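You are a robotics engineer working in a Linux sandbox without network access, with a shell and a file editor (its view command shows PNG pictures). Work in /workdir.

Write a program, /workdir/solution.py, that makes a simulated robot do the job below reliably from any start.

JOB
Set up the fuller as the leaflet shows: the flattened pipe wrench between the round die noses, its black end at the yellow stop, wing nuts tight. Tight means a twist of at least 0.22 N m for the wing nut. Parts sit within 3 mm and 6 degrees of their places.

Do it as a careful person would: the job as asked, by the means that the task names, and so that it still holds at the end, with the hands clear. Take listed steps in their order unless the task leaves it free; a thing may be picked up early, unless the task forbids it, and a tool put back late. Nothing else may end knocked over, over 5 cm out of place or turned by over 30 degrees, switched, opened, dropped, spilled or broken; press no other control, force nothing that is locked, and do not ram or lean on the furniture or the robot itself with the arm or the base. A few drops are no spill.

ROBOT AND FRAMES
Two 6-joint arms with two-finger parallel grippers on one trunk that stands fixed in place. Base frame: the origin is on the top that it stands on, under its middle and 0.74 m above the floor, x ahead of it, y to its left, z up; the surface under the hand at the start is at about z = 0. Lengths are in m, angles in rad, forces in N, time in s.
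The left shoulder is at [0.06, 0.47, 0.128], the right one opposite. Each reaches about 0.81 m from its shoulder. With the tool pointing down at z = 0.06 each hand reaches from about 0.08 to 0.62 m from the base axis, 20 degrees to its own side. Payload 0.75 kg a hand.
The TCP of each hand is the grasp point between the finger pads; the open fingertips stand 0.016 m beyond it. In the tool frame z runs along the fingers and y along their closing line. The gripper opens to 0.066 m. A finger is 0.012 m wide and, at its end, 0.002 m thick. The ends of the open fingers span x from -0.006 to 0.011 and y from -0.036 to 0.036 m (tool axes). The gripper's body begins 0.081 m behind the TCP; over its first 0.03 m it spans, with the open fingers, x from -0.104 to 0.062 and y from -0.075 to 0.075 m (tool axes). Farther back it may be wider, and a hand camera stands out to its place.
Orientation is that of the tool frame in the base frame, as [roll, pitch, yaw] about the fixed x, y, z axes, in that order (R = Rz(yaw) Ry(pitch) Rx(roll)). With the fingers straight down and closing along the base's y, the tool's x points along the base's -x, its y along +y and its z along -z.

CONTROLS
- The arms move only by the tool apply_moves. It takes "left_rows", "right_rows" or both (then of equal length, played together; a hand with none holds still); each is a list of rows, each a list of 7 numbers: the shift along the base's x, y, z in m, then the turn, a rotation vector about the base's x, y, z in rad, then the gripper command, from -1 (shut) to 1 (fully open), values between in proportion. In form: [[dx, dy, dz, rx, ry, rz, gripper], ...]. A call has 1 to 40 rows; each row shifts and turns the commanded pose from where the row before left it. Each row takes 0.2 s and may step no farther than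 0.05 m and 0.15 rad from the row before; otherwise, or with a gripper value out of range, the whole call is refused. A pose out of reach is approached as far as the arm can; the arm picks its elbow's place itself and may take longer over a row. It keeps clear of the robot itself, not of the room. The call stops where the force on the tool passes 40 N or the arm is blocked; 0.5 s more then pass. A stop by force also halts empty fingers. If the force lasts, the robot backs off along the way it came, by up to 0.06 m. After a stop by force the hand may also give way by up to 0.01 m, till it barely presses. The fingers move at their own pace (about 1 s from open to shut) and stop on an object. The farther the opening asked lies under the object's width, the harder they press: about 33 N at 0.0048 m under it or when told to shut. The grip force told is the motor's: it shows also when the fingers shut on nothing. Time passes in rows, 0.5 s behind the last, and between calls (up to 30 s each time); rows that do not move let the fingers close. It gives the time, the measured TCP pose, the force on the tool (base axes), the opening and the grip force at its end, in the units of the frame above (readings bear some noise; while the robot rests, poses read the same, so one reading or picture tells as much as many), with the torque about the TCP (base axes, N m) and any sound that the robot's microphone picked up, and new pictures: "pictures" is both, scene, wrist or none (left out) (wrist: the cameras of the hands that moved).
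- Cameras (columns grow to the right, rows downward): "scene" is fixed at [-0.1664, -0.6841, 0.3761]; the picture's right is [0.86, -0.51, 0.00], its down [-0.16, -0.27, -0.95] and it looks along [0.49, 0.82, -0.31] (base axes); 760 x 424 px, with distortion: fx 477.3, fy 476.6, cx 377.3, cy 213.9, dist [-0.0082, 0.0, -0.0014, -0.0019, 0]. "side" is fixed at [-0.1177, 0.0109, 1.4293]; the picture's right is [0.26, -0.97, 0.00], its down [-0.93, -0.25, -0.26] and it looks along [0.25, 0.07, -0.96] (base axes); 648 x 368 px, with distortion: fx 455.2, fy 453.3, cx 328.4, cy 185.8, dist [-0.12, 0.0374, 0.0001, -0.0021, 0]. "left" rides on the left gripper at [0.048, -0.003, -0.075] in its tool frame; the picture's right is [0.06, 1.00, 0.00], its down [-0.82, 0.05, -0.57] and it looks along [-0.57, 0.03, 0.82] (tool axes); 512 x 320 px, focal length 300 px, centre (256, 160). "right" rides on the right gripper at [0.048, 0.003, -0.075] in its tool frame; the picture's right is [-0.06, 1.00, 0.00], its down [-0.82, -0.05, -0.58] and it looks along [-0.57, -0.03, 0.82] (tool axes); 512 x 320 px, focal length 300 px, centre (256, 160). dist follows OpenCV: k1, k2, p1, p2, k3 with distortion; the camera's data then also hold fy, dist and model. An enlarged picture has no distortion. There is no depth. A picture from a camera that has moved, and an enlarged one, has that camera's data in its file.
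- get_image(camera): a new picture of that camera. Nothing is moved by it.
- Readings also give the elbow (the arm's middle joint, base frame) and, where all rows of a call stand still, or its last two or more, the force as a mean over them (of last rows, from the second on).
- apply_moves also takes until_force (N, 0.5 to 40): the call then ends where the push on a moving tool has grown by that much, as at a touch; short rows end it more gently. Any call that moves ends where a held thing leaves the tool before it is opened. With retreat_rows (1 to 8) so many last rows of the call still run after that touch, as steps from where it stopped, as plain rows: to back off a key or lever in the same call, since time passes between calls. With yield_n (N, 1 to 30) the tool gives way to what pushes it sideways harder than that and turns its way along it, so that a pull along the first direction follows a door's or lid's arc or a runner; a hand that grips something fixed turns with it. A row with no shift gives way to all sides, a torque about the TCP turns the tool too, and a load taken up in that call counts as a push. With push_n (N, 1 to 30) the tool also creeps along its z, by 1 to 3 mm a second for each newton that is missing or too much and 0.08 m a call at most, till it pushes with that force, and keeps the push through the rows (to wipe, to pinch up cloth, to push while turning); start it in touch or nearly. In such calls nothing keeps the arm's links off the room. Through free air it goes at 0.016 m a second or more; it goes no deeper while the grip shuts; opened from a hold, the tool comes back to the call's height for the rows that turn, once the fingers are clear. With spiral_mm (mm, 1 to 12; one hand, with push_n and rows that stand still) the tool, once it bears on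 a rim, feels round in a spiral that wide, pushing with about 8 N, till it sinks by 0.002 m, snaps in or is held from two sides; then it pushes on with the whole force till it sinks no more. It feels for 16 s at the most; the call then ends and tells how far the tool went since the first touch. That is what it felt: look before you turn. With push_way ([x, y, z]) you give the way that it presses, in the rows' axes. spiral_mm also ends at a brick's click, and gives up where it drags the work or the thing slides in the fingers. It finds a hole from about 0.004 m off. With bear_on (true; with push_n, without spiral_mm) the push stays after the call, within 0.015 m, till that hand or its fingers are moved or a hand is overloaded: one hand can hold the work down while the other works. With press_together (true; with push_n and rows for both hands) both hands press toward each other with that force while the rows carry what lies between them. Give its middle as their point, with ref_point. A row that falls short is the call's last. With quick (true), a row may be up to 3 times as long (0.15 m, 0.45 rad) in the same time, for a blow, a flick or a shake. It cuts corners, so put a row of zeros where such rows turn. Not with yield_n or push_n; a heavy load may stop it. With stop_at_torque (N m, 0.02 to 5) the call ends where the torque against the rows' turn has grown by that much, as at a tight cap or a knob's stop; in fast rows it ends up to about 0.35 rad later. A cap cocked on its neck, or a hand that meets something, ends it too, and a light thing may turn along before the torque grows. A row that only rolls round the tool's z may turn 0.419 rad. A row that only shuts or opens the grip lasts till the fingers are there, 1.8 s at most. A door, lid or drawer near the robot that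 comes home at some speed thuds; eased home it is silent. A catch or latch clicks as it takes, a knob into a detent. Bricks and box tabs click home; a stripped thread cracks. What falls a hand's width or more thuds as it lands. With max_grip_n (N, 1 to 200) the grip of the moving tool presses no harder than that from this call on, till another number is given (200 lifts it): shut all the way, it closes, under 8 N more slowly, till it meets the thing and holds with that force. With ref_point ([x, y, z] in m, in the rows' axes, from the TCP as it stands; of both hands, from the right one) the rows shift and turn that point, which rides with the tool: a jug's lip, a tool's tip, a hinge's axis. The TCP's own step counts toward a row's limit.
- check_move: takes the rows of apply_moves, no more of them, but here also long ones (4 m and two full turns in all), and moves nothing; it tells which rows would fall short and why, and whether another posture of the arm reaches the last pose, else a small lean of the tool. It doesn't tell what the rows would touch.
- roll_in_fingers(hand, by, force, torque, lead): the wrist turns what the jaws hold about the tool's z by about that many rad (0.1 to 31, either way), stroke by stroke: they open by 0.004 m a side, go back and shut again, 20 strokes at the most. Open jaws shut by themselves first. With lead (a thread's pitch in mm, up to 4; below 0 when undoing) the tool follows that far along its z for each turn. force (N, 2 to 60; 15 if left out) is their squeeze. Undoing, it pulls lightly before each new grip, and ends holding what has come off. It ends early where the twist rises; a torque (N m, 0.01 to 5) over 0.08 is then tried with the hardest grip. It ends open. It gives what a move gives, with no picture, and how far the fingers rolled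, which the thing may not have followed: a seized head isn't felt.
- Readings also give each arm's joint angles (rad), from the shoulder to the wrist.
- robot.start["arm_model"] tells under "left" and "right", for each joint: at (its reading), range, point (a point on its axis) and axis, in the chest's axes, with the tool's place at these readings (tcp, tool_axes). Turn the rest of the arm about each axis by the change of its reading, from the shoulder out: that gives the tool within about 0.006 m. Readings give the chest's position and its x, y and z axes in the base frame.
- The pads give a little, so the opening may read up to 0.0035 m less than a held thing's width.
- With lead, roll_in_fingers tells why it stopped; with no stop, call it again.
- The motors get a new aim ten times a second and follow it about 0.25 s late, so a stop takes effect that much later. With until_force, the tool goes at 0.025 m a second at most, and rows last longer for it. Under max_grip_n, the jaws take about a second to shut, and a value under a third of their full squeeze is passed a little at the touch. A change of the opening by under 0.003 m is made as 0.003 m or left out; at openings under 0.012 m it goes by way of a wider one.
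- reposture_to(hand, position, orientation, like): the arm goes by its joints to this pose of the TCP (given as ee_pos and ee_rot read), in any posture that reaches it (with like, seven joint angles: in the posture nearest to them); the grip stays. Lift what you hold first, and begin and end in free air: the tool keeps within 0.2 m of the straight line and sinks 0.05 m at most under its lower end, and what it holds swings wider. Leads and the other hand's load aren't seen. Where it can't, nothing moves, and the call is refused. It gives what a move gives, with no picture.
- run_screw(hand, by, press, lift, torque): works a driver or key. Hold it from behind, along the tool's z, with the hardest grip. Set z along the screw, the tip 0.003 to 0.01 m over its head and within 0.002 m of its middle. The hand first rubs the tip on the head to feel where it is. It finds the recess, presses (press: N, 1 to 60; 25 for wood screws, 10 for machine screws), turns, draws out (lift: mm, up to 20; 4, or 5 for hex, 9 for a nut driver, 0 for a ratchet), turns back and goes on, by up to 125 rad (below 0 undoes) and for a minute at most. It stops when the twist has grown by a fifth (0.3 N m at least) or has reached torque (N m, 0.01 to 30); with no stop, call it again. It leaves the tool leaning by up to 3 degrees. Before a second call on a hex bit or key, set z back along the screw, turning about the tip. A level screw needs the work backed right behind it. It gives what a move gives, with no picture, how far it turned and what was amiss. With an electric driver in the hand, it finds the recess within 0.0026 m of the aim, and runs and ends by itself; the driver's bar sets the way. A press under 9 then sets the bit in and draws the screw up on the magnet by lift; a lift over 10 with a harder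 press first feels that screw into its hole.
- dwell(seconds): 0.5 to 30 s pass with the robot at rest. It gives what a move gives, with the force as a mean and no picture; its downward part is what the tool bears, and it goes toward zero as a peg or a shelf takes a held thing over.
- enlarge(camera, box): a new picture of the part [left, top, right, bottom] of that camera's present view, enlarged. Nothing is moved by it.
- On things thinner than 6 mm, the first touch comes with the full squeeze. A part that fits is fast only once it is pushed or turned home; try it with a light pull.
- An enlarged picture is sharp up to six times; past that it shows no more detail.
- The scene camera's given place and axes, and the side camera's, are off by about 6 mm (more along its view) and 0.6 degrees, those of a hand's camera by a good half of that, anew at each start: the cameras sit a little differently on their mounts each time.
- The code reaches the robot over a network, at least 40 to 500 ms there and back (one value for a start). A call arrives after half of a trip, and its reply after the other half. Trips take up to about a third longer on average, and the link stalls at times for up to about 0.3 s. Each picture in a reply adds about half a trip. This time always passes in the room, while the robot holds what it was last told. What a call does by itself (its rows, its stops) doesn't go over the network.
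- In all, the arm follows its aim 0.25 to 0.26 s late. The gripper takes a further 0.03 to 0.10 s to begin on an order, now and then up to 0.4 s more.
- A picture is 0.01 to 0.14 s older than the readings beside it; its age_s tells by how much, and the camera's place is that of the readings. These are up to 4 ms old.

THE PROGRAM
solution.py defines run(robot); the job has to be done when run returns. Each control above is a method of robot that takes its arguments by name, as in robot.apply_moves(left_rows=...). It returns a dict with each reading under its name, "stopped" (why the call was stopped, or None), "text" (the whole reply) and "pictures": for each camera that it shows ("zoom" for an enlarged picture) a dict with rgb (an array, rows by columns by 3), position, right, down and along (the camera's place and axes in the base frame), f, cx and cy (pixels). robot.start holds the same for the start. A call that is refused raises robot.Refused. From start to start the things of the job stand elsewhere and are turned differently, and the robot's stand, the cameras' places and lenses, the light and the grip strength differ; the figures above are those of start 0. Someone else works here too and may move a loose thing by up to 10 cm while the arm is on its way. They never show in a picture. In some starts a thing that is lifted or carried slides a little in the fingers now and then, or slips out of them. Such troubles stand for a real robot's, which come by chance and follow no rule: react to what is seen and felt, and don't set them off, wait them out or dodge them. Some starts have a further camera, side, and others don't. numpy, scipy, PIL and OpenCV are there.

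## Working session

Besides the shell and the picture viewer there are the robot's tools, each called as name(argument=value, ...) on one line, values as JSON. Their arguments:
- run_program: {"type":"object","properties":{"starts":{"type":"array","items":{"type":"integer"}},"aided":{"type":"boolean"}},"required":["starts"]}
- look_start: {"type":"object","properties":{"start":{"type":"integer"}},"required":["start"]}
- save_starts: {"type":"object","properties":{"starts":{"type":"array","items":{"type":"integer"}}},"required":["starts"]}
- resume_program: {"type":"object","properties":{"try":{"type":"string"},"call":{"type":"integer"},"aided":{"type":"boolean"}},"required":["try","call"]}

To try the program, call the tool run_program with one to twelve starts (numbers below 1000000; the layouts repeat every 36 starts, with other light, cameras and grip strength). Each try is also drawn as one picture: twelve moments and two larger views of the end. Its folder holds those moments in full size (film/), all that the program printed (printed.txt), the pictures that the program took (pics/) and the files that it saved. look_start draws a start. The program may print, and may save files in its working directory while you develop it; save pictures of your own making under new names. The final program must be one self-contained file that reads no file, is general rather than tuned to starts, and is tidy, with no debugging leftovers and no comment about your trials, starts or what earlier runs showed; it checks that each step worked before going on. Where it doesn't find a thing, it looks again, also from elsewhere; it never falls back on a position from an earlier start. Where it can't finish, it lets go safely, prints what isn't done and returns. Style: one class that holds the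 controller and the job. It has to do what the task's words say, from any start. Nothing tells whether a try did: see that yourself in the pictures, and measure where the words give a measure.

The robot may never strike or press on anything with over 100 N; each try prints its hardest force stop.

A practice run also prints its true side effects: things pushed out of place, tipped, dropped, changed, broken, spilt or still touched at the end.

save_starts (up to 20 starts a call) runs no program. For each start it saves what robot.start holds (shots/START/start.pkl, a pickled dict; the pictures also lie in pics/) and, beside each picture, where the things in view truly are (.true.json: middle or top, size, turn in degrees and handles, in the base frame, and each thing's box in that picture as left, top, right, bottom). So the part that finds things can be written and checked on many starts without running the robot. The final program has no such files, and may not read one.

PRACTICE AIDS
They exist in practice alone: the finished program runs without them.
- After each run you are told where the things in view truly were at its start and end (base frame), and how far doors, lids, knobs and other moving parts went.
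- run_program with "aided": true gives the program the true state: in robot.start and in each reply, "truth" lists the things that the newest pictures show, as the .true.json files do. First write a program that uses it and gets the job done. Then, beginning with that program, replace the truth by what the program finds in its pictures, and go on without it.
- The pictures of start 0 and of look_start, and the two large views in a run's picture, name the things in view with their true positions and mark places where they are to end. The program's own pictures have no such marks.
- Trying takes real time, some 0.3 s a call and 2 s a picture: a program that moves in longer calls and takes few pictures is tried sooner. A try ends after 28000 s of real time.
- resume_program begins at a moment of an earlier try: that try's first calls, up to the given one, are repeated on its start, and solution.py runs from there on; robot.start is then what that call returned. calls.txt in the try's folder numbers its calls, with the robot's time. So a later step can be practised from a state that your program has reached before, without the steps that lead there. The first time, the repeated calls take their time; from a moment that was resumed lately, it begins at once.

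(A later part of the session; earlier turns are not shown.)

```bash
cd /workdir; sed -n 299,400p runs/049_start749/trace.txt | cut -c1-220; ls runs/049_start749 | grep "^s0[67]" | tr '\n' ' '
```

```text
639 1026s CHECKPOINT wrench
639 1026s CHECKPOINT long die
644 1033s LEG long die right 1.09 True 44.00 20.00 start 0.34 lean 0 carry
649 1045s   sight long die p0.91 0.71 [ 1.7  0.3 -0.6 -0.7 -1.4  4.1]
651 1048s   sight long die p0.97 0.74 [ 0.2  0.3 -0.5 -0.8 -0.   3.6]
653 1050s   sight long die p0.88 0.65 [-0.5 -0.1 -0.3 -0.5  2.9 -2.5]
654 1053s grip long die [ 0.4 -0.5 -0.6  2.9  1.9 -4.1] 43.70 44.00
656 1055s   held long die 0.54 0.76 SLID 0.76 [ -12.7    0.    -6.1   -2.2 -221.     3.8]
656 1055s   base False 0.00 [0. 0. 0. 0. 0. 0.]
660 1062s   held long die 0.76 0.81 0.76 [ 0.   0.  -0.   0.2  0.1 -0.2]
660 1062s   base True 0.67 [-0.2 -0.1  0.  -0.6  0.2 -0.4]
660 1062s hover [-3.3  1.8 58.5 -4.6  3.2  9.8]
665 1068s   held long die 0.64 0.70 0.64 [ 0.   0.  -0.  -0.4 -0.1  0.5]
665 1068s   base True 0.67 [ 0.1 -0.1  0.  -0.8 -0.2 -0.3]
665 1068s hover [ 1.1 -0.7 46.8 -3.7 -0.1 -2.6]
668 1072s lower [ 0.8 -0.4 36.3  4.6 -8.5  3.4] [ 3.9 12.2  4. ]
669 1074s lower [  0.9  -0.3  36.3  10.4 -11.8   4.4] [1.4 9.  6.4]
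670 1080s stopped stopped in row 5 (right hand): it sank and bears again, or is held from two sides; the commanded pose is now the measured one
670 1080s spiral [ 18.7  -0.8  -3.   57.5 -67.2  -5.5]
670 1080s RETRY
672 1084s   held long die 0.70 0.77 0.70 [ 0.   0.  -0.  -0.1  0.1  0. ]
672 1084s   base True 0.57 [-0.2 -0.  -0.  -0.   0.4 -0.5]
672 1084s hover [ 18.4  -3.9  41.8  35.4 -55.1  -8.6]
677 1090s   held long die 0.54 0.55 0.54 [ 0.   0.   0.   0.  -0.  -0.3]
677 1090s   base True 0.64 [ 0.1  0.   0.   0.  -0.4 -0.4]
677 1090s hover [ 0.2  0.4 49.1 -0.6  2.5  2.8]
679 1094s lower [  5.    0.4  34.5   4.5 -18.8   1.5] [4.6 8.7 2.2]
680 1095s lower [ 10.4  -1.6  20.6   6.5 -10.  -12.1] [-1.8 -6.4 -1.9]
680 1095s RETRY
682 1098s   held long die 0.60 0.69 SLID 0.69 [ 0.1 -0.  -0.1  0.   1.2  0. ]
682 1098s   base True 0.66 [-0.3  0.  -0.2 -0.2  0.6 -0.2]
682 1098s hover [ 12.6  -3.   49.   -4.  -14.  -14.6]
685 1102s   held long die 0.69 0.72 0.69 [ 0.   0.  -0.1 -0.   0.1 -0.1]
685 1102s   base True 0.66 [ 0.1 -0.   0.1 -0.4 -0.6 -0. ]
685 1102s hover [-0.5  0.3 49.8  9.1  3.6 -2.5]
689 1108s lower [ 1.7  1.1 36.1  6.1 -8.4 -0.5] [0.5 3.3 1.9]
690 1109s lower [  7.6  -1.5  31.    7.5 -13.5  -8.1] [2.  2.9 1.7]
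691 1111s lower [10.3 -1.4 20.1  4.4 -6.2 -4.1] [-0.4 -0.2  1.1]
691 1111s RETRY
693 1114s   held long die 0.67 0.59 0.67 [-0.   0.   0.  -0.1 -0.1  0. ]
693 1114s   base True 0.65 [-0.2 -0.  -0.1 -0.4  0.4 -0.2]
693 1114s hover [10.6 -0.9 52.2  1.6 -3.5 -4. ]
698 1120s   held long die 0.66 0.65 0.66 [-0.   0.   0.  -0.  -0.   0.1]
698 1120s   base True 0.67 [-0.  -0.1  0.1 -0.2 -0.1 -0.5]
698 1120s hover [ 1.5 -0.9 50.8  1.6 -0.8  2.6]
702 1125s lower [ 1.   0.8 36.4  1.5 -8.1 -0.8] [0.2 3.8 4.1]
703 1127s lower [  8.4  -3.   28.7   2.2 -11.2 -11.9] [2.6 2.4 1.5]
703 1127s RETRY
704 1129s SETBACK it does not go in
705 1131s lower [-0.5  1.  96.6  7.7  0.5 -3.8] [ 1.8  6.9 -0.9]
706 1132s lower [ 0.3 -0.1 89.8  4.1 -4.4 -5.7] [1.  1.5 0.8]
707 1134s lower [ 0.4 -0.3 83.1  4.1 -4.4 -5.4] [ 0.9  1.8 -0.6]
708 1135s lower [ 0.9 -0.2 76.8  9.3 -2.7 -5.9] [ 0.5  2.  -0.2]
709 1137s lower [ 2.1 -0.5 72.8  5.7 -6.6 -8. ] [-0.4 -2.5 -0.9]
710 1138s lower [ 3.4  0.2 69.8 10.7 -7.8 -6.5] [2.7 2.6 1.3]
711 1140s lower [  4.5  -0.8  66.3   8.8 -11.8  -7.5] [4.2 3.  1.9]
712 1141s lower [  5.   -1.3  63.4   7.1 -11.6  -4.5] [ 1.5 -2.6  0.5]
713 1142s lower [  5.7  -1.8  61.5   9.5 -14.9 -11.7] [2.1 1.2 2.1]
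716 1147s CHECKPOINT long die
731 1169s examine [(0.43, [356, 34, 88], [-0.3, 0.4, -0.9], 21), (0.34, [376, -25, 33], [-0.4, 0.4, 0.8], 24), (0.31, [358, 57, 48], [0.7, 0.5, -0.5], 0)]
743 1212s examine [(0.39, [373, 28, 70], [0.4, 0.8, -0.5], 19), (0.31, [423, -26, 30], [0.5, 0.8, 0.0], 8), (0.28, [433, -20, 5], [0.5, 0.0, 0.9], 4)]
758 1254s examine [(0.49, [370, 71, 13], [0.3, 0.4, 0.9], 4), (0.23, [333, 19, 64], [-0.3, 0.0, 1.0], 63), (0.22, [335, 17, 85], [0.0, 0.2, 1.0], 80)]
758 1254s CHECKPOINT long die
758 1254s SETBACK no hand can take it
758 1254s CHECKPOINT long die
773 1307s examine [(0.5, [363, 1, 35], [-0.9, 0.4, 0.0], 20), (0.33, [333, 2, 90], [0.2, 0.4, -0.9], 23), (0.27, [390, -23, 1], [0.4, 0.0, 0.9], 0)]
773 1307s CHECKPOINT long die
778 1342s LEG long die right 17.62 True 44.00 30.00 start 12.56 lean 32 carry
782 1352s   sight long die p0.16 0.04 [-17.2   0.2   0.   16.    4.9 -11.7]
782 1352s SETBACK it is not where it was
783 1354s CHECKPOINT long die
801 1385s examine [(0.49, [372, 68, 29], [0.9, 0.5, -0.1], 7), (0.48, [361, 7, 83], [0.3, 0.4, -0.9], 16), (0.45, [385, 96, 7], [-1.0, 0.0, -0.0], 0)]
801 1385s CHECKPOINT long die
806 1421s LEG long die left 15.53 True 44.00 40.00 start 13.64 lean 12 carry
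810 1430s   sight long die p0.42 0.08 [-31.7  -4.    1.1 127.2 -25.2 -42.6]
810 1430s SETBACK it is not where it was
811 1432s CHECKPOINT long die
823 1449s examine [(0.45, [367, 10, 41], [-0.9, 0.4, -0.1], 23), (0.22, [331, 26, 54], [-0.3, 0.0, 1.0], 54), (0.18, [386, -36, 6], [0.5, 0.0, 0.9], 5)]
838 1496s examine [(0.28, [365, 99, 46], [0.3, 0.8, 0.5], 28), (0.24, [378, 77, 22], [-0.5, 0.9, 0.0], 0), (0.19, [343, -221, 19], [0.9, 0.5, 0.0], 3)]
853 1540s examine [(0.48, [338, -9, 82], [0.5, 0.0, -0.9], 21), (0.3, [367, 16, 82], [0.5, 0.1, -0.9], 23), (0.25, [360, -37, 66], [0.5, -0.1, -0.9], 4)]
899 1648s examine [(0.43, [-28, 380, 87], [-0.2, 0.4, -0.9], 20), (0.42, [-50, 340, 64], [0.3, 0.8, -0.5], 13), (0.41, [-50, 328, 35], [0.4, 0.9, 0.0], 12)]
911 1672s examine [(-0.01, [369, -333, 1], [-0.0, -0.1, 1.0], 0)]
923 1694s examine [(0.12, [-81, 392, 73], [-0.3, 0.8, -0.5], 20), (0.1, [-102, 405, 22], [0.0, -1.0, -0.0], 0), (-0.01, [369, -333, 1], [-0.0, -0.1, 1.0], 0)]
966 1779s examine [(0.49, [110, -383, 49], [0.0, 1.0, -0.0], 25), (0.48, [103, -351, 26], [-0.4, 0.9, -0.1], 0), (0.02, [359, -339, 18], [-0.1, 0.0, 1.0], 17)]
966 1779s CHECKPOINT long die
972 1779s LEG long die right 18.45 False 14.00 0.00 start 3.72 lean 0 carry
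976 1798s   sight long die p0.01 0.00 [-0.7 -0.6 -0.   0.5 -2.1  6.1]
976 1798s SETBACK it is not where it was
977 1800s CHECKPOINT long die
989 1813s examine [(0.1, [279, -279, 80], [-0.3, 0.3, -0.9], 14), (0.07, [311, -280, 19], [-0.9, 0.4, -0.0], 3), (0.06, [277, -275, 51], [-0.7, 0.5, -0.5], 4)]
1038 1903s examine [(0.42, [-81, 349, 70], [0.1, 0.5, -0.9], 3), (0.42, [-14, 371, 77], [0.0, -0.0, -1.0], 13), (0.41, [-39, 379, 95], [0.3, 0.4, -0.9], 28)]
1050 1925s examine [(0.07, [-87, 173, 59], [0.3, 0.9, -0.4], 11), (-0.0, [369, -333, 1], [-0.0, -0.1, 1.0], 0)]
1062 1949s examine [(-0.0, [369, -333, 1], [-0.0, -0.1, 1.0], 0)]
1108 2026s examine [(0.0, [319, 211, 40], [0.9, 0.0, -0.5], 3), (0.0, [308, 174, 20], [-0.9, 0.5, -0.1], 0), (-0.0, [295, 140, 14], [-1.0, -0.1, 0.1], 6)]
1151 2109s examine [(0.4, [-49, -342, 16], [0.9, 0.4, -0.0], 0), (0.39, [-66, -331, 7], [-1.0, 0.0, -0.0], 0), (0.39, [-56, -359, 67], [0.2, 0.3, -0.9], 0)]
1163 2137s examine [(-0.0, [369, -333, 1], [-0.0, -0.1, 1.0], 0)]
1175 2154s examine [(-0.0, [369, -333, 1], [-0.0, -0.1, 1.0], 0)]
1221 2235s examine [(-0.0, [369, -333, 1], [-0.0, -0.1, 1.0], 0)]
1233 2250s examine [(0.25, [597, 627, 61], [0.5, 0.0, -0.9], 0), (0.16, [613, 446, 64], [-0.0, -0.0, -1.0], 0), (0.15, [607, 553, 26], [-0.1, 1.0, -0.1], 0)]
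1245 2292s examine [(0.19, [588, 524, 21], [0.8, 0.6, -0.0], 2), (0.14, [584, 480, 42], [-0.6, 0.8, -0.0], 19), (0.14, [617, 544, 22], [-0.0, -1.0, -0.0], 0)]
1245 2292s SETBACK it is nowhere to be seen
1245 2292s CHECKPOINT long die
s0604_base_True.jpg s0604_nut_81.6.jpg s0610_base_True.jpg s0610_nut_80.7.jpg s0616_base_True.jpg s0616_nut_80.3.jpg s0621_base_True.jpg s0621_nut_80.2.jpg s0627_base_True.jpg s0627_nut_79.4.jpg s0635_base_True.jpg s0635_nut_77.9.jpg s0639_SITS_wrench_0.50_0.50_off_1.5.jpg s0639_base_True.jpg s0649_sight_long_die_p0.91.jpg s0651_sight_long_die_p0.97.jpg s0653_sight_long_die_p0.88.jpg s0656_base_False.jpg s0656_held_long_die_0.54_0.76_SLID.jpg s0660_base_True.jpg s0660_held_long_die_0.76_0.81.jpg s0665_base_True.jpg s0665_held_long_die_0.64_0.70.jpg s0672_base_True.jpg s0672_held_long_die_0.70_0.77.jpg s0677_base_True.jpg s0677_held_long_die_0.54_0.55.jpg s0682_base_True.jpg s0682_held_long_die_0.60_0.69_SLID.jpg s0685_base_True.jpg s0685_held_long_die_0.69_0.72.jpg s0693_base_True.jpg s0693_held_long_die_0.67_0.59.jpg s0698_base_True.jpg s0698_held_long_die_0.66_0.65.jpg s0731_exam0.jpg s0731_exam1.jpg s0731_exam2.jpg s0743_exam0.jpg s0743_exam1.jpg s0743_exam2.jpg s0758_exam0.jpg s0758_exam1.jpg s0758_exam2.jpg s0773_exam0.jpg s0773_exam1.jpg s0773_exam2.jpg s0782_sight_long_die_p0.16.jpg 
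```

```bash
cd /workdir; cat src/j_handle.py
```

```text
    # ------------------------------------------------------------ taking and placing

    def pick(self, part, leg, rise):
        hand, grasp, grip = leg.hand, leg.grasp, leg.start.grip
        part.frame = planned = leg.start.frame
        self.travel(hand, self.nearest_joints(hand, backed(planned @ grip, 0.07), 0.6))
        for distance, reach, least in ((0.03, 40, FAINT), (0, 24, 0.22), (0, 15, 0.17)):
            if not self.sight(part, self.look(hand), reach, least * (0.6 if part.examined else 1)):
                raise self.lost(part, "it is not where it was")
            if length(gap(planned, part.frame) * (1, 1, 0, 0, 0, 0.08)) > 0.025:
                raise Setback("it has moved")
            if distance == 0 and hand.opening != leg.start.opening:
                self.set_opening(hand, leg.start.opening)
            self.trim(hand, backed(part.frame @ grip, distance), 3 * MM if distance else 1.5 * MM)
        miss = gap(np.eye(4), inverse(raised(part.frame @ grip, -leg.start.lift)) @ self.tool(hand) @ pose(PAD)) - np.r_[PAD, 0, 0, 0]
        if length(miss[[0, 2]]) > 5 * MM:
            self.trace("short", miss * 1e3)  # dev
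            self.shunned.append(planned @ grip)
            raise Setback("the hand does not get to it")
        self.set_opening(hand, 0)
        self.trace("grip", part.name, miss * 1e3, self.width(hand) * 1e3, grasp.width * 1e3)  # dev
        if abs(self.width(hand) - grasp.width + 1.5 * MM) > 4 * MM:
            self.set_opening(hand, leg.start.opening)
            raise self.lost(part, "the fingers did not close on it")
        hand.grasp = inverse(grasp.frame @ nudged(pose(PAD), miss * (1, 0, 1, 0, 1, 0)) @ pose(-PAD))
        hand.held, hand.pinch, hand.roll_play = part, self.width(hand), 0.7 * part.play + abs(leg.start.lean) / 2
        part.home, part.frame, part.examined = part.frame, None, []
        self.line(hand, raised(self.tool(hand), rise), 0.007)

    def lost(self, part, why):
        part.last, part.frame = part.frame, None
        return Setback(why)

    def load(self, hand):
        """The pose of the part that a hand holds."""
        frame = self.tool(hand) @ hand.grasp
        if self.width(hand) < min(hand.pinch - 5 * MM, 0.012):
            hand.held.last, hand.held = frame, None
            raise Setback("it slipped out of the fingers")
        return frame

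    def measure(self, hand):
        """See how the part sits in the fingers, and how the hand stands to the base. Tells whether the part showed plainly."""
        view, model = self.look(hand), hand.held.model
        expected, tool, others = self.load(hand), self.tool(hand), self.others()
        freedoms = np.c_[np.r_[tool[:3, :3], np.zeros((3, 3))], twists(tool[:3, :3].T, carry(tool, PAD), expected[:3, 3])]
        firm, loose = (np.linalg.inv(freedoms @ np.diag(np.r_[shift, 0.4 * MM, shift, hand.roll_play * DEG, angle, 0.7 * DEG] ** 2) @ freedoms.T)
                       for shift, angle in ((0.7 * MM, 0.7 * DEG), (4 * MM, 10 * DEG)))
        pivoted = [tool @ pose(PAD) @ spun(Y * angle * DEG) @ pose(-PAD) @ hand.grasp for angle in (6, -6, 13, -13, 22, -22, 35, -35)]
        found = refit(view, model, expected, firm, loose, others, pivoted)
        self.snap(view, "held %s %s" % (hand.held.name, found.note), model, found.frame, others, found.support, gap(inverse(tool) @ expected, inverse(tool) @ found.frame))  # dev
        if found.support > 0.25:
            hand.grasp = inverse(tool) @ found.frame
        self.reanchor(view, [(model, self.load(hand))])
        return found.support > FAINT

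    def reanchor(self, view, extra=()):
        others = self.others(self.base) + list(extra)
        before = self.tool(view.hand)  # dev
        anchored = self.anchor(view, others)
        self.snap(view, "base %s" % anchored, self.base.model, self.base.frame, others, getattr(view, "support", 0), gap(before, self.tool(view.hand)))  # dev
        return anchored

    def steer(self, hand, frame, tolerance):
        """Bring the held part to a pose."""
        self.trim(hand, frame @ inverse(hand.grasp), tolerance, hand.grasp[:3, 3])

    def lower(self, hand, place, entry):
        """Let the held part down into a place, feeling round where it bears on a rim.
        Tells whether it got to the bottom, or so far down a long guide that it slides home by itself."""
        stuck = 0
        while stuck < 3:
            miss = gap(place, self.load(hand))
            if entry and length(miss[:2]) > 8 * MM:
                return False
            inside = miss[2] < entry - 3 * MM
            step = np.r_[miss[:2] * inside, max(miss[2] - (0.014 if inside else 0.009), -0.005 if entry else -0.003)]
            self.line(hand, nudged(place, step) @ inverse(hand.grasp), 0.004, touching=True)
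            height = gap(place, self.load(hand))[2]
            self.trace("lower", gap(place, self.load(hand)) * 1e3, np.array(self.now[hand.name + "_ft_force"]))  # dev
            if height < (2 * MM if self.bears(hand) else 3 * MM):
                return True
            if height > miss[2] - 2 * MM or self.bears(hand) and height > step[2] + 4 * MM:
                if height < 7 * MM and entry > 0.01 or not entry or swings(hand):
                    return height < 7 * MM and entry > 0.03
                stuck += 1
                self.send(hand, rows_through(hand.arm, [hand.joints] * 6, 0), push_n=6, spiral_mm=5, push_way=[0, 0, -1])
                hand.slack = np.zeros(6)
                self.trace("spiral", gap(place, self.load(hand)) * 1e3)  # dev
                if gap(place, self.load(hand))[2] > height - 2 * MM:
                    return False
        return False

    def let_go(self, hand, opening):
        part = hand.held
        part.frame, hand.held = self.load(hand), None
        self.set_opening(hand, opening)
        self.line(hand, backed(self.tool(hand), 0.045))
        self.set_opening(hand, OPEN)

    def set_down(self, hand, hold):
        """Stand the held part on the table."""
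        part = hand.held
        self.travel(hand, self.nearest_joints(hand, raised(hold.frame, 0.02) @ inverse(hand.grasp), 0.603))
        self.measure(hand)
        self.steer(hand, raised(hold.frame, 0.005), 3 * MM)
        self.lower(hand, hold.frame, 0)
        self.let_go(hand, hold.opening)
        part.frame, part.floor, part.play = raised(part.frame, -lowest(part.model, part.frame)), 0.0, 1

    def hover(self, hand, seat, step, tolerance):
        """Look, and bring the held part to where this step (in the base's axes) takes it from its seat."""
        self.measure(hand)
        self.trace("hover", gap(self.base.frame @ seat, self.load(hand)) * 1e3)  # dev
        if clearance(self.base.frame @ seat @ inverse(hand.grasp), hand.pinch, self.obstacles()) < -2 * MM:
            raise Setback("it has shifted in the fingers")
        target = self.base.frame @ nudged(seat, step)
        self.steer(hand, target, tolerance)
        if length(gap(target, self.load(hand))[:2]) > 5 * MM:
            raise Setback("the hand does not get it over its place")

    def corner_first(self, hand, seat):
        """Start the long die into its slot cocked: one corner in, that side up against the slot's end, then upright.
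        Pinched by its faces it would swing in the fingers if it met the rim squarely."""
        def step(aside, depth, cock):
            return np.r_[0, hand.side * aside * MM, hand.held.kind.entry - depth * MM, -hand.side * cock * DEG, 0, 0]
        for depth in (-12, -6):
            self.hover(hand, seat, step(-2.5, depth, 7), 1.2 * MM)
        way = [step(*stage) for stage in ((-2.5, 1.5, 7), (2.5, 2, 7), (2.5, 10, 6.5), (2.5, 16, 4), (2, 20, 2), (1, 24, 0))]
        self.sweep(hand, [self.base.frame @ nudged(seat, one) @ inverse(hand.grasp) for one in way], 0.002, touching=True)
        self.trace("cocked", gap(self.base.frame @ seat, self.load(hand)) * 1e3, np.array(self.now[hand.name + "_ft_force"]))  # dev

    def feed(self, hand, seat):
        """Put the held part down into its pocket or over its studs."""
        entry = hand.held.kind.entry
        for attempt in range(4):
            if swings(hand):
                self.corner_first(hand, seat)
            else:
                for height in (0.01, 0.004):
                    self.hover(hand, seat, Z * (entry + height), 1.2 * MM)
            if self.lower(hand, self.base.frame @ seat, entry):
                return
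            self.trace("RETRY")  # dev
            self.line(hand, raised(self.tool(hand), entry + 0.016 - gap(self.base.frame @ seat, self.load(hand))[2]), 0.006)
        raise Setback("it does not go in")

    def lay(self, hand, seat):
        """Lay the wrench into the rest: short of the stop and nose first, then up against the stop and down.
        The push slants, since an arm gives most the way that its waist swings it."""
        radius = (self.tool(hand)[:3, 3] - hand.arm.points[1]) @ self.base.frame[:3, :3]
        way = X - Y * np.clip(0.6 * radius[0] / radius[1], -0.35, 0.35)
        for short, height, dip, tolerance in ((4, 23, 0, 2), (3.3, 11.5, 2.5, 1.2), (1.3, 4.5, 1, 0.8)):
            if height * MM < gap(self.base.frame @ seat, self.load(hand))[2] + 8 * MM:
                self.hover(hand, seat, np.r_[(height * Z - short * way) * MM, 0, dip * DEG, 0], tolerance * MM)
        pushed = [self.base.frame @ nudged(seat, (3.5 * way + height * Z) * MM) @ inverse(hand.grasp) for height in (4, 4, -2.5)]
        self.sweep(hand, pushed, 0.003, touching=True)

    def insert(self, hand, hold, goal):
        """Put the held part in its place on the base, and see that it sits there."""
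        part, seat = hand.held, inverse(self.base.frame) @ hold.frame
        if apart(part.kind, hold.frame, self.load(hand)) > 0.015:
            self.travel(hand, self.nearest_joints(hand, raised(hold.frame, part.kind.entry + 0.02) @ inverse(hand.grasp), 0.603))
        (self.lay if part.name == "wrench" else self.feed)(hand, seat)
        self.trace("seated", gap(self.base.frame @ seat, self.load(hand)) * 1e3)  # dev
        self.let_go(hand, hold.opening)
        part.goal, part.seat, part.frame, part.leeway = goal, seat, self.base.frame @ seat, 1 if part.name == "wrench" else 3
        self.inspect(part, [self.look(hand)])

    def inspect(self, part, views=()):
        """See that a part sits at its seat, if need be from other sides. Where it does not, it counts as loose again."""
        found, points = None, 0.3 * part.model.corners + 0.35 * (part.model.corners.min(axis=0) + part.model.corners.max(axis=0))
        for view in itertools.chain(views, self.views_of(carry(part.frame, part.model.middle), 0.2, 2)):
            self.reanchor(view)
            others = self.others(part)
            play = ([2 * MM] * 2, 0.5 * MM, [0.5 * DEG] * 2, 2 * DEG) if part.name == "wrench" else ([0.4 * MM] * 2, 2 * MM, [1 * DEG] * 3)
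            found = refit(view, part.model, part.frame, spread_of(*play), spread_of([3 * MM] * 3, [5 * DEG] * 3), others, [raised(part.frame, 5 * MM)])
            spin = gap(part.frame, found.frame) * (0, 0, 0, 0, 0, len(part.kind.goals) > 1)
            offset = np.linalg.norm(carry(found.frame, points) - carry(nudged(part.frame, spin), points), axis=1).max()
            self.snap(view, "SITS %s %s off %.1f" % (part.name, found.note, offset * 1e3), part.model, found.frame, others, found.support, gap(part.frame, found.frame))  # dev
            if found.support > FAINT and offset < 2.3 * MM:
                part.seat = nudged(part.seat, spin)
                part.frame = self.base.frame @ part.seat
                return
        self.unseat(part, found.frame if found and found.support > FAINT else None)
        raise Setback("it does not sit in its place")

    def unseat(self, part, frame):
        """Count a part as loose again: at this pose, or lost."""
        part.last, part.frame, part.goal, part.seat, part.leeway, part.tight = part.frame, frame, None, None, 1, False
        part.floor = lowest(part.model, part.last if frame is None else frame)

    # ------------------------------------------------------------ the wing nuts

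    def watch_nut(self, hand, nut):
        """See how high a nut is on its stud and where its wings point."""
        view = self.look(hand)
        self.reanchor(view)
        prior, others = spread_of([0.3 * MM] * 2, 2 * MM, [0.5 * DEG] * 2, 30 * DEG), self.others(nut)
        found = max((fit(view, nut.model, nut.frame @ spun(Z * angle * DEG), nut.frame, prior, (8, 5, 3, 2, 2), others)
                     for angle in (0, 15, 30, 45, 60, -15, -30)), key=lambda one: one.support)
        self.snap(view, "nut %.1f" % (found.frame[2, 3] * 1e3), nut.model, found.frame, others, found.support, gap(nut.frame, found.frame))  # dev
        if found.support > 0.18:
            nut.seat = pose((*nut.goal[:2, 3], found.frame[2, 3]), heading(inverse(self.base.frame) @ found.frame)[:3, :3])
            nut.frame = self.base.frame @ nut.seat
        elif nut.seat[2, 3] > nut.goal[2, 3] - PITCH:
            self.unseat(nut, None)
            raise Setback("the nut does not show on its stud")

    def swing(self, hand, nut, angle, sink=0.0, **options):
        """Turn the hand about a nut's stud, clockwise from above, and go down by sink. Tells whether it got all the way."""
        start = heading(pose(nut.frame[:3, 3], self.tool(hand)[:3, :3] @ NUT_GRIP[:3, :3].T))
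        shares = np.linspace(0, 1, int(abs(angle) / 0.3) + 2)[1:]
        frames = [raised(start, -sink * min(4 * share, 1)) @ spun(-Z * angle * share) @ NUT_GRIP for share in shares]
        return self.sweep(hand, frames, 0.04, **options)

    def first_grip(self, hand, nut):
        """The one of the two grips on a nut's hub that leaves the wrist the most room to turn it."""
        grips = [nut.frame @ alike @ NUT_GRIP for alike in nut.kind.alike]
        return min(grips, key=lambda grip: abs(self.wound(hand, self.joints_for(hand, grip)) + 1.3))

    def wound(self, hand, joints=None):
        """How far the wrist is rolled, clockwise from above."""
        return -hand.side * (hand.joints if joints is None else joints)[5]

    def twist(self, hand):
        return self.now[hand.name + "_moment"][2]

    def tighten(self, nut):
        """Run a nut down its stud by half turns, and tighten it."""
        hand = min(self.hands, key=lambda one: self.strain(one, self.first_grip(one, nut)))
        self.make_room(hand)
        self.travel(hand, self.nearest_joints(hand, backed(self.first_grip(hand, nut), 0.035)))
        frictions, heights = [], []
        while len(heights) < 5 or len(heights) < 20 and heights[-1] < heights[-5] - PITCH / 2:
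            self.watch_nut(hand, nut)
            heights.append(nut.seat[2, 3] - NUT_SEAT)
            grip = self.first_grip(hand, nut)
            if abs(self.joints_for(hand, grip)[5] - hand.joints[5]) > 1:
                self.glide(hand, [np.r_[hand.joints[:5], self.joints_for(hand, grip)[5]]], 0.04)
            self.trim(hand, grip, 2 * MM)
            self.set_opening(hand, 0)
            before = self.wound(hand)
            free = self.swing(hand, nut, min(2.95 - before, np.pi), 6 * MM if heights[-1] > 7.5 * MM else PITCH / 2,
                              touching=True, stop_at_torque=TIGHTENING, quick=bool(2.2 * MM < heights[-1] < 7.5 * MM))
            if free:
                frictions.append(self.twist(hand))
            else:
                nut.tight = self.snug(hand, np.median(frictions or [0.3]))
            turned = self.wound(hand) - before
            self.trace("stroke", len(heights), turned, free, self.twist(hand), self.width(hand) * 1e3, gap(grip, self.tool(hand))[:3] * 1e3)  # dev
            nut.seat = raised(nut.seat, -PITCH * turned / (2 * np.pi)) @ spun(-Z * turned)
            nut.frame = self.base.frame @ nut.seat
            self.set_opening(hand, OPEN)
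            if not free:
                break
            self.swing(hand, nut, self.wound(hand, self.joints_for(hand, self.first_grip(hand, nut))) - self.wound(hand), -5 * MM, quick=True)
        self.line(hand, backed(self.tool(hand), 0.035))
        self.watch_nut(hand, nut)
        nut.tight = nut.tight and nut.seat[2, 3] < NUT_SEAT + 2 * MM
        if not nut.tight:
            raise Setback("the nut is not tight")

    def snug(self, hand, friction):
        """Turn on in small steps until the wrist bears the full twist, then ease off. Tells whether it did."""
        for step in range(12):
            self.trace("snug", self.twist(hand), friction, hand.joints[5])  # dev
            if self.twist(hand) > friction + TIGHTENING or self.wound(hand) > hand.arm.limits[5, 1]:
                break
            self.send(hand, [[0, 0, 0, *(0.04 * self.reading(hand)[:3, 2]).tolist(), -1]])
        tight = self.twist(hand) > friction + TIGHTENING
        self.send(hand, [[0, 0, 0, *(-0.12 * self.reading(hand)[:3, 2]).tolist(), -1]])
        return tight

    # ------------------------------------------------------------ the job

    def options(self, part, goals, direct):
        """All the legs that would bring a part on. Under the guide the wrench can only be set right where it lies."""
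        holds = self.pickings(part, self.obstacles(part))
        legs, stuck = [leg for goal in goals for leg in self.plan(part, holds, goal, direct)], all(hold.cost > 6 for _, _, hold in holds)
        if part.name == "wrench" and any(other.name == "guide" and other.goal is not None for other in self.parts):
            return [leg for leg in legs if only_askew(part, leg)]
        if stuck and part.kind.towed:
            legs += self.tows(part)
        if all(leg.cost > RELAY_COST + DETOUR_COST for leg in legs):
            legs += self.rescues(part, stuck)
        return legs

    def shift(self, parts, goals, direct):
        """Take one of the parts one leg nearer to one of the goals."""
        options = sorted(((leg, part) for part in parts for leg in self.options(part, goals, direct)), key=lambda option: option[0].cost)
        leg, part = next((option for option in options[:40] if self.possible(option[0])), (None, None))
        if leg is None:
            raise self.lost(parts[0], "no hand can take it")
        self.trace("LEG", part.name, leg.hand.name, leg.cost, leg.goal is not None, leg.grasp.width * 1e3, np.degrees(np.arccos(-(leg.end.frame @ leg.grasp.frame)[2, 2].clip(-1, 1))), "start", leg.start.cost, "lean", leg.start.lean, leg.manner)  # dev
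        self.mishaps[leg.hand.name, leg.grasp.width, part.kind.paint] += 1
        self.pick(part, leg, 1 * MM if leg.manner == "tow" else 3 * MM if only_askew(part, leg) else 0.028 + part.kind.entry * (part.floor > 0.01))
        if leg.manner == "tow":
            self.line(leg.hand, leg.end.frame @ inverse(leg.hand.grasp), 0.007, touching=True)
            self.let_go(leg.hand, leg.end.opening)
        elif not self.measure(leg.hand) and part.play > 1:
            raise Setback("it sits askew in the fingers")
        elif leg.goal is None:
            self.set_down(leg.hand, leg.end)
        else:
            self.insert(leg.hand, leg.end, leg.goal)
        if leg.manner == "rescue":
            part.last, part.frame = part.frame, None
        self.mishaps.clear()

    def in_the_way(self, kind, goal):
        """The loose parts of other kinds that stand at or under the place where a part is to go."""
        place = cKDTree(carry(self.base.frame @ goal, kind.model.skin)[:, :2])
        return [part for part in self.parts if part.kind is not kind and part.goal is None and part.frame is not None
                and place.query(carry(part.frame, part.model.skin)[:, :2])[0].min() < 0.014]

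    def recover(self):
        """After a setback, put down whatever is held, to be looked at afresh, and bring the open hands up."""
        for hand in self.hands:
            for way in (self.put_aside, self.put_straight_down):
                part = hand.held
                with suppress(Setback):
                    if part:
                        self.load(hand)
                        way(hand)
                        part.last, part.frame = part.frame, None
            if hand.opening < 0.01:
                self.set_opening(hand, self.width(hand) + 0.02)
            if self.tool(hand)[2, 3] < 0.14:
                self.line(hand, backed(self.tool(hand), 0.045))
            if hand.opening < OPEN:
                self.set_opening(hand, OPEN)

    def put_aside(self, hand):
        """Stand the held part on the nearest free spot that the hand can reach as it holds it."""
        kind, obstacles = hand.held.kind, self.obstacles()
        grasp = Record(frame=inverse(hand.grasp), width=hand.pinch)
        for lying in kind.stances:
            spots = itertools.islice(self.free_spots(kind, lying, [(hand, 0.48)], obstacles), 30)
            hold = min((self.hold(hand, kind, grasp, spot, 0.025, obstacles) for spot in spots), key=lambda one: one.cost)
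            if hold.cost < np.inf:
                return self.set_down(hand, hold)
        raise Setback("there is no room for it")

    def put_straight_down(self, hand):
        frame = self.load(hand)
        self.lower(hand, raised(frame, -lowest(hand.held.model, frame)), 0)
        self.let_go(hand, hand.pinch + 0.016)

    def advance(self, name):
        """Do the next thing that the parts of one kind need. Tells whether they are done."""
        kind, parts = self.kinds[name], [part for part in self.parts if part.name == name]
        goals = [goal for goal in kind.goals if not any(part.goal is goal for part in parts)]
        slack = [part for part in parts if name == "wing nut" and part.goal is not None and not part.tight]
        loose = [part for part in parts if part.goal is None]
        found = [part for part in loose if part.frame is not None]
        blockers = [part for goal in goals for part in self.in_the_way(kind, goal)]
        self.checkpoint(name)  # dev
        if slack:
            self.tighten(slack[0])
        elif len(found) < len(loose):
            self.search(next(part for part in loose if part.frame is None))
        elif blockers:
            self.shift(blockers[:1], blockers[0].kind.goals[:1], False)
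        elif loose:
            self.shift(found, goals, True)
        return not slack and not loose

    def install(self, name):
        """Bring the parts of one kind to their places. Gives what went wrong last if that does not work out."""
        trouble = "it takes too many moves"
        for attempt in range(8 + 6 * len(self.kinds[name].goals)):
            try:
                if self.advance(name):
                    return None
            except Setback as setback:
                trouble = str(setback)
                self.trace("SETBACK", setback)  # dev
                self.recover()
        return trouble

    def check_wrench(self):
        """Nothing holds the wrench in its place, so see that it still lies there, and push it back if not."""
        with suppress(Setback):
            self.inspect(next(part for part in self.parts if part.name == "wrench"))
        return self.install("wrench")

    def work(self):
        self.survey(self.parts)
        names = list(self.kinds)
        for index, name in enumerate(names):
            trouble = self.install(name) if self.base.frame is not None else "the base is nowhere to be seen"
            if not trouble and name in ("sleeve", "wing nut", "long die"):
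                trouble = self.check_wrench()
            if trouble:
                print(f"Not done: {', '.join(names[index:])} ({name}: {trouble}).")
                break
        for hand in self.hands:
            with suppress(Setback):
                self.park(hand)
```

```bash
cd /workdir; cat dev/sheet.py | head -30; python3 dev/sheet.py 049_start749 653-698 c=3 s=1; cat src/b_models.py src/e_parts.py
```

```text
import sys,glob,cv2,numpy as np,os
# usage: sheet.py rundir pattern-or-call-range ...  -> /tmp/s.jpg
fs=[]; cols=3; sc=1
for a in sys.argv[1:]:
    if a.startswith('c='): cols=int(a[2:])
    elif a.startswith('s='): sc=float(a[2:])
    elif os.path.isdir('/workdir/runs/'+a): d='/workdir/runs/'+a
    elif a.replace('-','').isdigit():
        lo,hi=(a.split('-')*2)[:2]; fs+=[f for f in sorted(glob.glob(d+'/s*.jpg')) if int(lo)<=int(os.path.basename(f)[1:5])<=int(hi)]
    else: fs+=sorted(glob.glob(d+'/'+a))
ims=[cv2.resize(cv2.imread(f),(int(512*sc),int(320*sc)),interpolation=cv2.INTER_CUBIC if sc>1 else cv2.INTER_AREA) for f in fs]
while len(ims)%cols: ims.append(ims[0]*0)
cv2.imwrite('/tmp/s.jpg',np.vstack([np.hstack(ims[r:r+cols]) for r in range(0,len(ims),cols)]),[1,90]); print(len(fs))
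19


# ---------------------------------------------------------------- the things, in mm, upright on z = 0

BLUE, YELLOW, GREEN, RED, BRASS, BLACK, STEEL, WOOD, PAPER = range(9)
BOTH = (1, -1)
STUD_Y, FRONT_POCKET_X = 75, -100
LEAFLET_PROFILE, LEAFLET_HALF_WIDTH = [(-96, 0), (37, 265), (96, 0)], 210


def base_shape():
    solids = [block((-34.4, 59.4), (-124.7, 124.7), (0, 12), BLUE), block((-127.2, -34.4), (-35, 35), (0, 12), BLUE),
              block((46.5, 55.3), (-21.7, 21.7), (12, 60.7), YELLOW)]
    solids += collar(0, (7.6, 22.6), (15.7, 30.7), (12, 24.2), BLUE)
    solids += collar(FRONT_POCKET_X, (12.6, 16.6), (18.7, 22.7), (12, 24.2), BLUE)
    for side in BOTH:
        solids += [post(0, side * STUD_Y, [(6, 12), (6, 77.2)], STEEL, 16), post(0, side * STUD_Y, [(4.7, 77.2), (4.7, 92.3)], STEEL, 16)]
        solids += [post(x, side * 110, [(6.3, 12), (6.3, 16.2)], STEEL, 6) for x in (-20, 44.8)]
    return shape(solids, spacing=4)


def rack_shape(round_dies=()):
    """The rack with its two flat dies, and with those round ones that are given with their poses."""
    solids = [block((-54.7, 54.7), (-75, 75), (0, 16.8), WOOD)]
    solids += [solid(carry(frame, model.solids[0].points) / MM, BLACK) for model, frame in round_dies]
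    solids += [block((-12, 12), (75 * side, 97 * side), (0, 3), BLACK) for side in BOTH]
    solids += [block((28, 42), (18, 62), (16.8, 68), STEEL), block((-42, -28), (-62, -18), (16.8, 38), STEEL)]
    return shape(solids, spacing=4)


def die_shape(height, nose_up):
    profile = [(7, 0), (-7, 0)] + [(7 * np.cos(a), height - 7 + 7 * np.sin(a)) for a in np.linspace(0, np.pi, 11)]
    return shape([solid([(x, 22 * side, z if nose_up else height - z) for x, z in profile for side in BOTH], BLACK)])


def rest_shape():
    solids = [block((-12, 12), (-16, 16), (0, 14), GREEN), block((-6.8, 6.8), (-7.8, 7.8), (14, 26.3), GREEN),
              block((-7, 7), (-21, 21), (26.3, 34), GREEN)]
    ear = [(13.5, 34), (21, 34), (21, 46), (17, 46), (13.5, 41)]
    return shape(solids + [solid([(x, side * y, z) for x in (7, -7) for y, z in ear], GREEN) for side in BOTH])


def wrench_shape():
    """The black end points to -x and the loop to +y."""
    def stretch(sections, paint):
        return solid([(x, side * half, z) for x, half, zs in sections for side in BOTH for z in zs], paint)
    solids = [stretch([(-108.5, 15, (0, 4.5)), (-29, 15, (0, 4.5))], BLACK), stretch([(-29, 15, (0, 4.5)), (17, 11.7, (0, 14))], BLACK),
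              block((17, 59), (-12, 12), (0, 14), RED), block((59, 100), (-13, 13), (0, 16), RED),
              block((100, 109), (-13, 13), (0, 16), STEEL), block((66, 74), (13, 35), (0, 16), RED),
              block((88, 96), (13, 35), (0, 16), RED), block((74, 88), (30, 35), (0, 16), RED)]
    return shape(solids, spacing=3)


def sleeve_shape():
    return shape([post(0, 0, [(11, 0), (11, 54)], STEEL)], [(0, 0, 54, 6.6, 1), (0, 0, 0, 6.6, -1)])


def guide_shape():
    solids = collar(0, (7.6, 22.6), (17, 90), (0, 12), BLUE) + collar(0, (7.6, 22.6), (12.8, 27.8), (12, 26), BLUE)
    return shape(solids, [(0, side * STUD_Y, z, 6.6, facing) for side in BOTH for z, facing in ((12, 1), (0, -1))], spacing=3)


def nut_shape():
    wing = [(7.3, 1.8), (16, 5.9), (22, 14), (21.9, 20), (19, 24), (14, 24), (7.5, 12.3)]
    wings = [solid([(side * x, y, z) for x, z in wing for y in (2.2, -2.2)], BRASS) for side in BOTH]
    return shape([post(0, 0, [(10.2, 0), (10.2, 11.7)], BRASS)] + wings, [(0, 0, 11.7, 5.5, 1), (0, 0, 0, 5.5, -1)], spacing=1.5)


def leaflet_shape():
    return shape([solid([(x, side * LEAFLET_HALF_WIDTH, z) for x, z in LEAFLET_PROFILE for side in BOTH], PAPER)], spacing=9)


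def robot_shape():
    """The feet of both arms, and the mast that leans back between them."""
    solids = [post(50, 470 * side, [(105, 0), (105, 22), (70, 80)], BLACK, 12) for side in BOTH]
    solids += [block((-150, 0), (415 * side, 525 * side), (0, 75), BLACK) for side in BOTH]
    mast = [(x + u, v, z) for x, z in ((0, 50), (-190, 500)) for u, v in circle(28, 8)]
    return shape(solids + [post(0, 0, [(50, 0), (50, 35), (38, 80)], BLACK, 12), solid(mast, BLACK)], spacing=9)


def wall_points():
    """The boards behind the bench and at its left end, and the odds and ends in its back corners, as they stand to the base."""
    foot = [(465, y) for y in range(-700, 700, 30)] + [(x, 700) for x in range(-350, 465, 30)]
    corners = [(x, side * y, z) for x in range(285, 465, 30) for y in range(430, 640, 30) for side in BOTH for z in (15, 45)]
    return np.array([(x, y, z) for x, y in foot for z in range(15, 450, 30)] + corners) * MM


# A finger in the tool frame, on the +y side of a shut gripper: its tapering body and the knuckle above it.
FINGER = [np.array([(8.6, 0, 16), (8.6, 2, 16), (-1.2, 0, 16), (-1.2, 2, 16),
                    (21.5, 6.3, -48), (21.5, 29.8, -48), (-24.6, 6.3, -48), (-24.6, 29.8, -48)]) * MM,
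          np.array(list(itertools.product((4, 27.3), (5.5, 36), (-47, -56)))) * MM]
# The three straight edges that make its outline in the hand camera's picture.
FINGER_LINES = np.array([[(8.64, 1.9, 16), (17.9, 21.9, -30)], [(-1.19, -0.09, 16), (8.64, -0.09, 16)],
                         [(-17.97, 4.6, -30), (-1.19, -0.09, 16)]]) * MM

# The gripper's rail, its finger carriers, the camera, the bracket on the other side, and the wrist, in the tool frame.
HAND = [block((-42, 30), (-77, 77), (-110, -76), BLACK), block((-24, 24), (-62, 62), (-76, -56), BLACK),
        block((25, 63), (-18, 18), (-98, -66), BLACK), block((-118, -42), (-28, 28), (-145, -92), BLACK),
        block((-52, 45), (-52, 52), (-255, -110), BLACK)]
FINGER_SOLIDS = [solid(points / MM, BLACK) for points in FINGER]
PAD, CAMERA = np.array([3.7, 0, 12]) * MM, np.array([48, 0, -75]) * MM


# ---------------------------------------------------------------- the parts: how they may lie, are held, and are to end

def stance(model, down):
    """The model on the table, with one of its directions pointing down."""
    frame = pose(axes=Rotation.align_vectors([-Z], [unit(np.array(down, float))])[0].as_matrix())
    return raised(frame, -lowest(model, frame))


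def grasps_of(model, pinches, flips):
    """The poses of the tool, in a part's frame, at which it can pinch the part without touching it elsewhere."""
    grasps, skin = [], np.insert(model.skin + Z, 3, 1, axis=1)
    for (point, line, width, cost, fitting), flip, tilt in itertools.product(pinches, flips, np.arange(-170, 181, 10) * DEG):
        along = turn(line * tilt) @ (Y if line[2] else -Z)
        axes = np.c_[np.cross(flip * line, along), flip * line, along]
        frame = pose(np.array(point) * MM + Z * 3 * MM * abs(np.sin(tilt)) * (1 - line[2]) - axes @ PAD, axes)
        if clearance(raised(frame, 1), (width + 8) * MM, skin) > 2 * MM:
            grasps.append(Record(frame=frame, width=width * MM, cost=cost, fitting=fitting))
    return grasps


def kind_of(model, paint, downs=(-Z,), turns=1, pinches=(), goals=(), entry=0, heavy=False):
    """Downs: the sides that it can lie on. Turns: how many turns about z leave it alike. Pinches: the pads' middle, their closing
    line, the width between them, and a cost for carrying and one for fitting it so. Goals: its poses on the base. Entry: how far it
    has to be lowered into them."""
    painted = model.faces[model.faces[:, 6] == paint]
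    tumbles = [turn(Z * azimuth) @ turn(Y * slope) @ -Z for slope in np.arange(0, 181, 30) * DEG
               for azimuth in np.arange(0, 2 * np.pi / turns - 1e-6, 31 * DEG / (np.sin(slope) + 1e-6))]
    return Record(model=model, paint=paint, key=painted[:, :3].mean(axis=0), area=len(painted) * (1.5 * model.spacing) ** 2 / 4,
                  stances=[stance(model, down) for down in downs], tumbles=[stance(model, down) for down in tumbles],
                  turns=turns, entry=entry * MM, heavy=heavy, towed=None,
                  alike=[spun(Z * 2 * np.pi * index / turns) for index in range(turns)],
                  grasps=grasps_of(model, pinches, BOTH[:1 + turns % 2]),
                  goals=[pose(np.array(goal[:3]) * MM, turn(Z * sum(goal[3:]) * DEG)) for goal in goals])


def widened(kind, pinches, cants=()):
    """The kind with further pinches, given without costs, and with canted stances from which it falls upright when it is let go."""
    grasps = grasps_of(kind.model, [(*pinch, 1, np.inf) for pinch in pinches], BOTH)
    return Record(**{**vars(kind), "grasps": kind.grasps + grasps, "stances": kind.stances + [stance(kind.model, down) for down in cants]})


def all_kinds():
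    """The kinds of parts, in the leaflet's order."""
    nut_pinches = [((0, 0, 7), turn(Z * yaw * DEG) @ Y, 20.4, abs(yaw) / 30, 0) for yaw in (0, 18, -18, 36, -36)] + [((0, 0, 14), X, 44, 1, 2)]
    wrench_pinches = [((x, 0, 7), Y, 24, cost, fitting) for x, cost, fitting in ((16, 3, 0), (21.5, 0.5, 0), (33, 0, 0), (50.5, 3, 1), (54, 5, 1))]
    kinds = {
        "short die": kind_of(die_shape(34, True), BLACK, (-Z, X, Y), 2, [((0, 0, 21), Y, 44, 0, 0), ((0, 0, 21), X, 14, 0.5, 6)], [(0, 0, 12)], 12.2),
        "stock rest": kind_of(rest_shape(), GREEN, (-Z, (1, 0, 0.16), (0, 1, -0.19), Z), 2, [((0, 0, 31), Y, 42, 0, 0), ((0, 0, 27), X, 14, 0, 6)],
                              [(FRONT_POCKET_X, 0, 12)], 12.2),
        "wrench": kind_of(wrench_shape(), RED, (-Z, Z, -Y), 1, wrench_pinches, [(-62.5, 0, 46, 180)], 14.7, True),
        "sleeve": kind_of(sleeve_shape(), STEEL, (-Z, X), 24, [((0, 0, 40), Y, 22, 0, 0), ((0, 0, 33), Y, 22, 1, 1)],
                          [(0, side * STUD_Y, 12) for side in BOTH], 80.3),
        "guide": kind_of(guide_shape(), BLUE, (-Z, Z, X), 2, [((0, 0, 19), Y, 55.6, 0, 0), ((0, 0, 19), X, 25.6, 0, 2.5)], [(0, 0, 66)], 26.3, True),
        "wing nut": kind_of(nut_shape(), BRASS, (-Z, (0, 12.3, 8), (0.3, 1, 0), (-0.3, 1, 0), Z), 2, nut_pinches, [(0, side * STUD_Y, 87) for side in BOTH], 5.8),
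        "long die": kind_of(die_shape(64, False), BLACK, (X, Y, Z), 2, [((0, 0, 53), Y, 44, 0, 0), ((0, 0, 53), X, 14, 0.5, 4)], [(0, 0, 53)], 39)}
    kinds["sleeve"].alike += [pose(Z * 54 * MM, turn(Y * np.pi)) @ alike for alike in kinds["sleeve"].alike]
    kinds["wrench"].towed = kind_of(kinds["wrench"].model, RED, pinches=[((81, 26, 8), X, 30, 0, 0), ((33, 0, 7), Y, 24, 0, 0), ((104, 0, 8), Y, 26, 1, 0)])
    for grasp in kinds["long die"].grasps:
        seen_end_on = grasp.width < 0.02 and abs(carry(grasp.frame, CAMERA)[1]) < 0.034
        grasp.fitting += 6 * seen_end_on
    spares = {
        "short die": ([((0, 0, 9), Y, 44), ((0, 12, 14), X, 14), ((0, 0, 17), Z, 34), ((0, 12, 17), Z, 34)],),
        "stock rest": ([((0, 0, 7), X, 24), ((0, 0, 7), Y, 32)],),
        "wrench": ([((25, 0, 7), Z, 14), ((40, 0, 7), Z, 14), ((81, 28, 8), X, 30), ((81, 28, 3), X, 30)],
                   [(0, side * slope, -1) for side in BOTH for slope in (0.75, 1)] + [(0, -1, 0.3)]),
        "sleeve": ([((0, 0, 47), Y, 22), ((0, 0, 27), Z, 54)],),
        "guide": ([((0, 0, 4), X, 34), ((10, 0, 13), Z, 26)], [(1, 0, -1), (1, 0, 0.9)]),
        "wing nut": ([],),
        "long die": ([((0, 0, z), Y, 44) for z in (12, 32)] + [((0, y, z), X, 14) for y, z in ((0, 32), (12, 18), (12, 46))],)}
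    for name, kind in kinds.items():
        kind.spare = widened(kind, *spares[name])
    return kinds


def only_askew(part, leg):
    """Whether a leg does no more than set the wrench right in its rest."""
    return part.name == "wrench" and leg.goal is not None and length(gap(leg.end.frame, part.frame) * (1, 1, 3, 0.1, 0.1, 0.1)) < 0.012


def swings(hand):
    """Whether a hand holds the long die by its faces, so that it swings in the fingers when it is pushed."""
    return hand.held.name == "long die" and hand.pinch < 0.02


RACK_SLOTS = {"short die": pose(np.array([-35, 40, 4]) * MM), "long die": pose(np.array([35, -40, 4]) * MM)}
# The tool's pose on a wing nut that it turns; the nut's height when it is down on the guide; its thread's pitch.
NUT_GRIP = pose(np.array([2.5, 0, 19]) * MM, DOWN)
NUT_SEAT, PITCH = 78 * MM, 1.5 * MM
```

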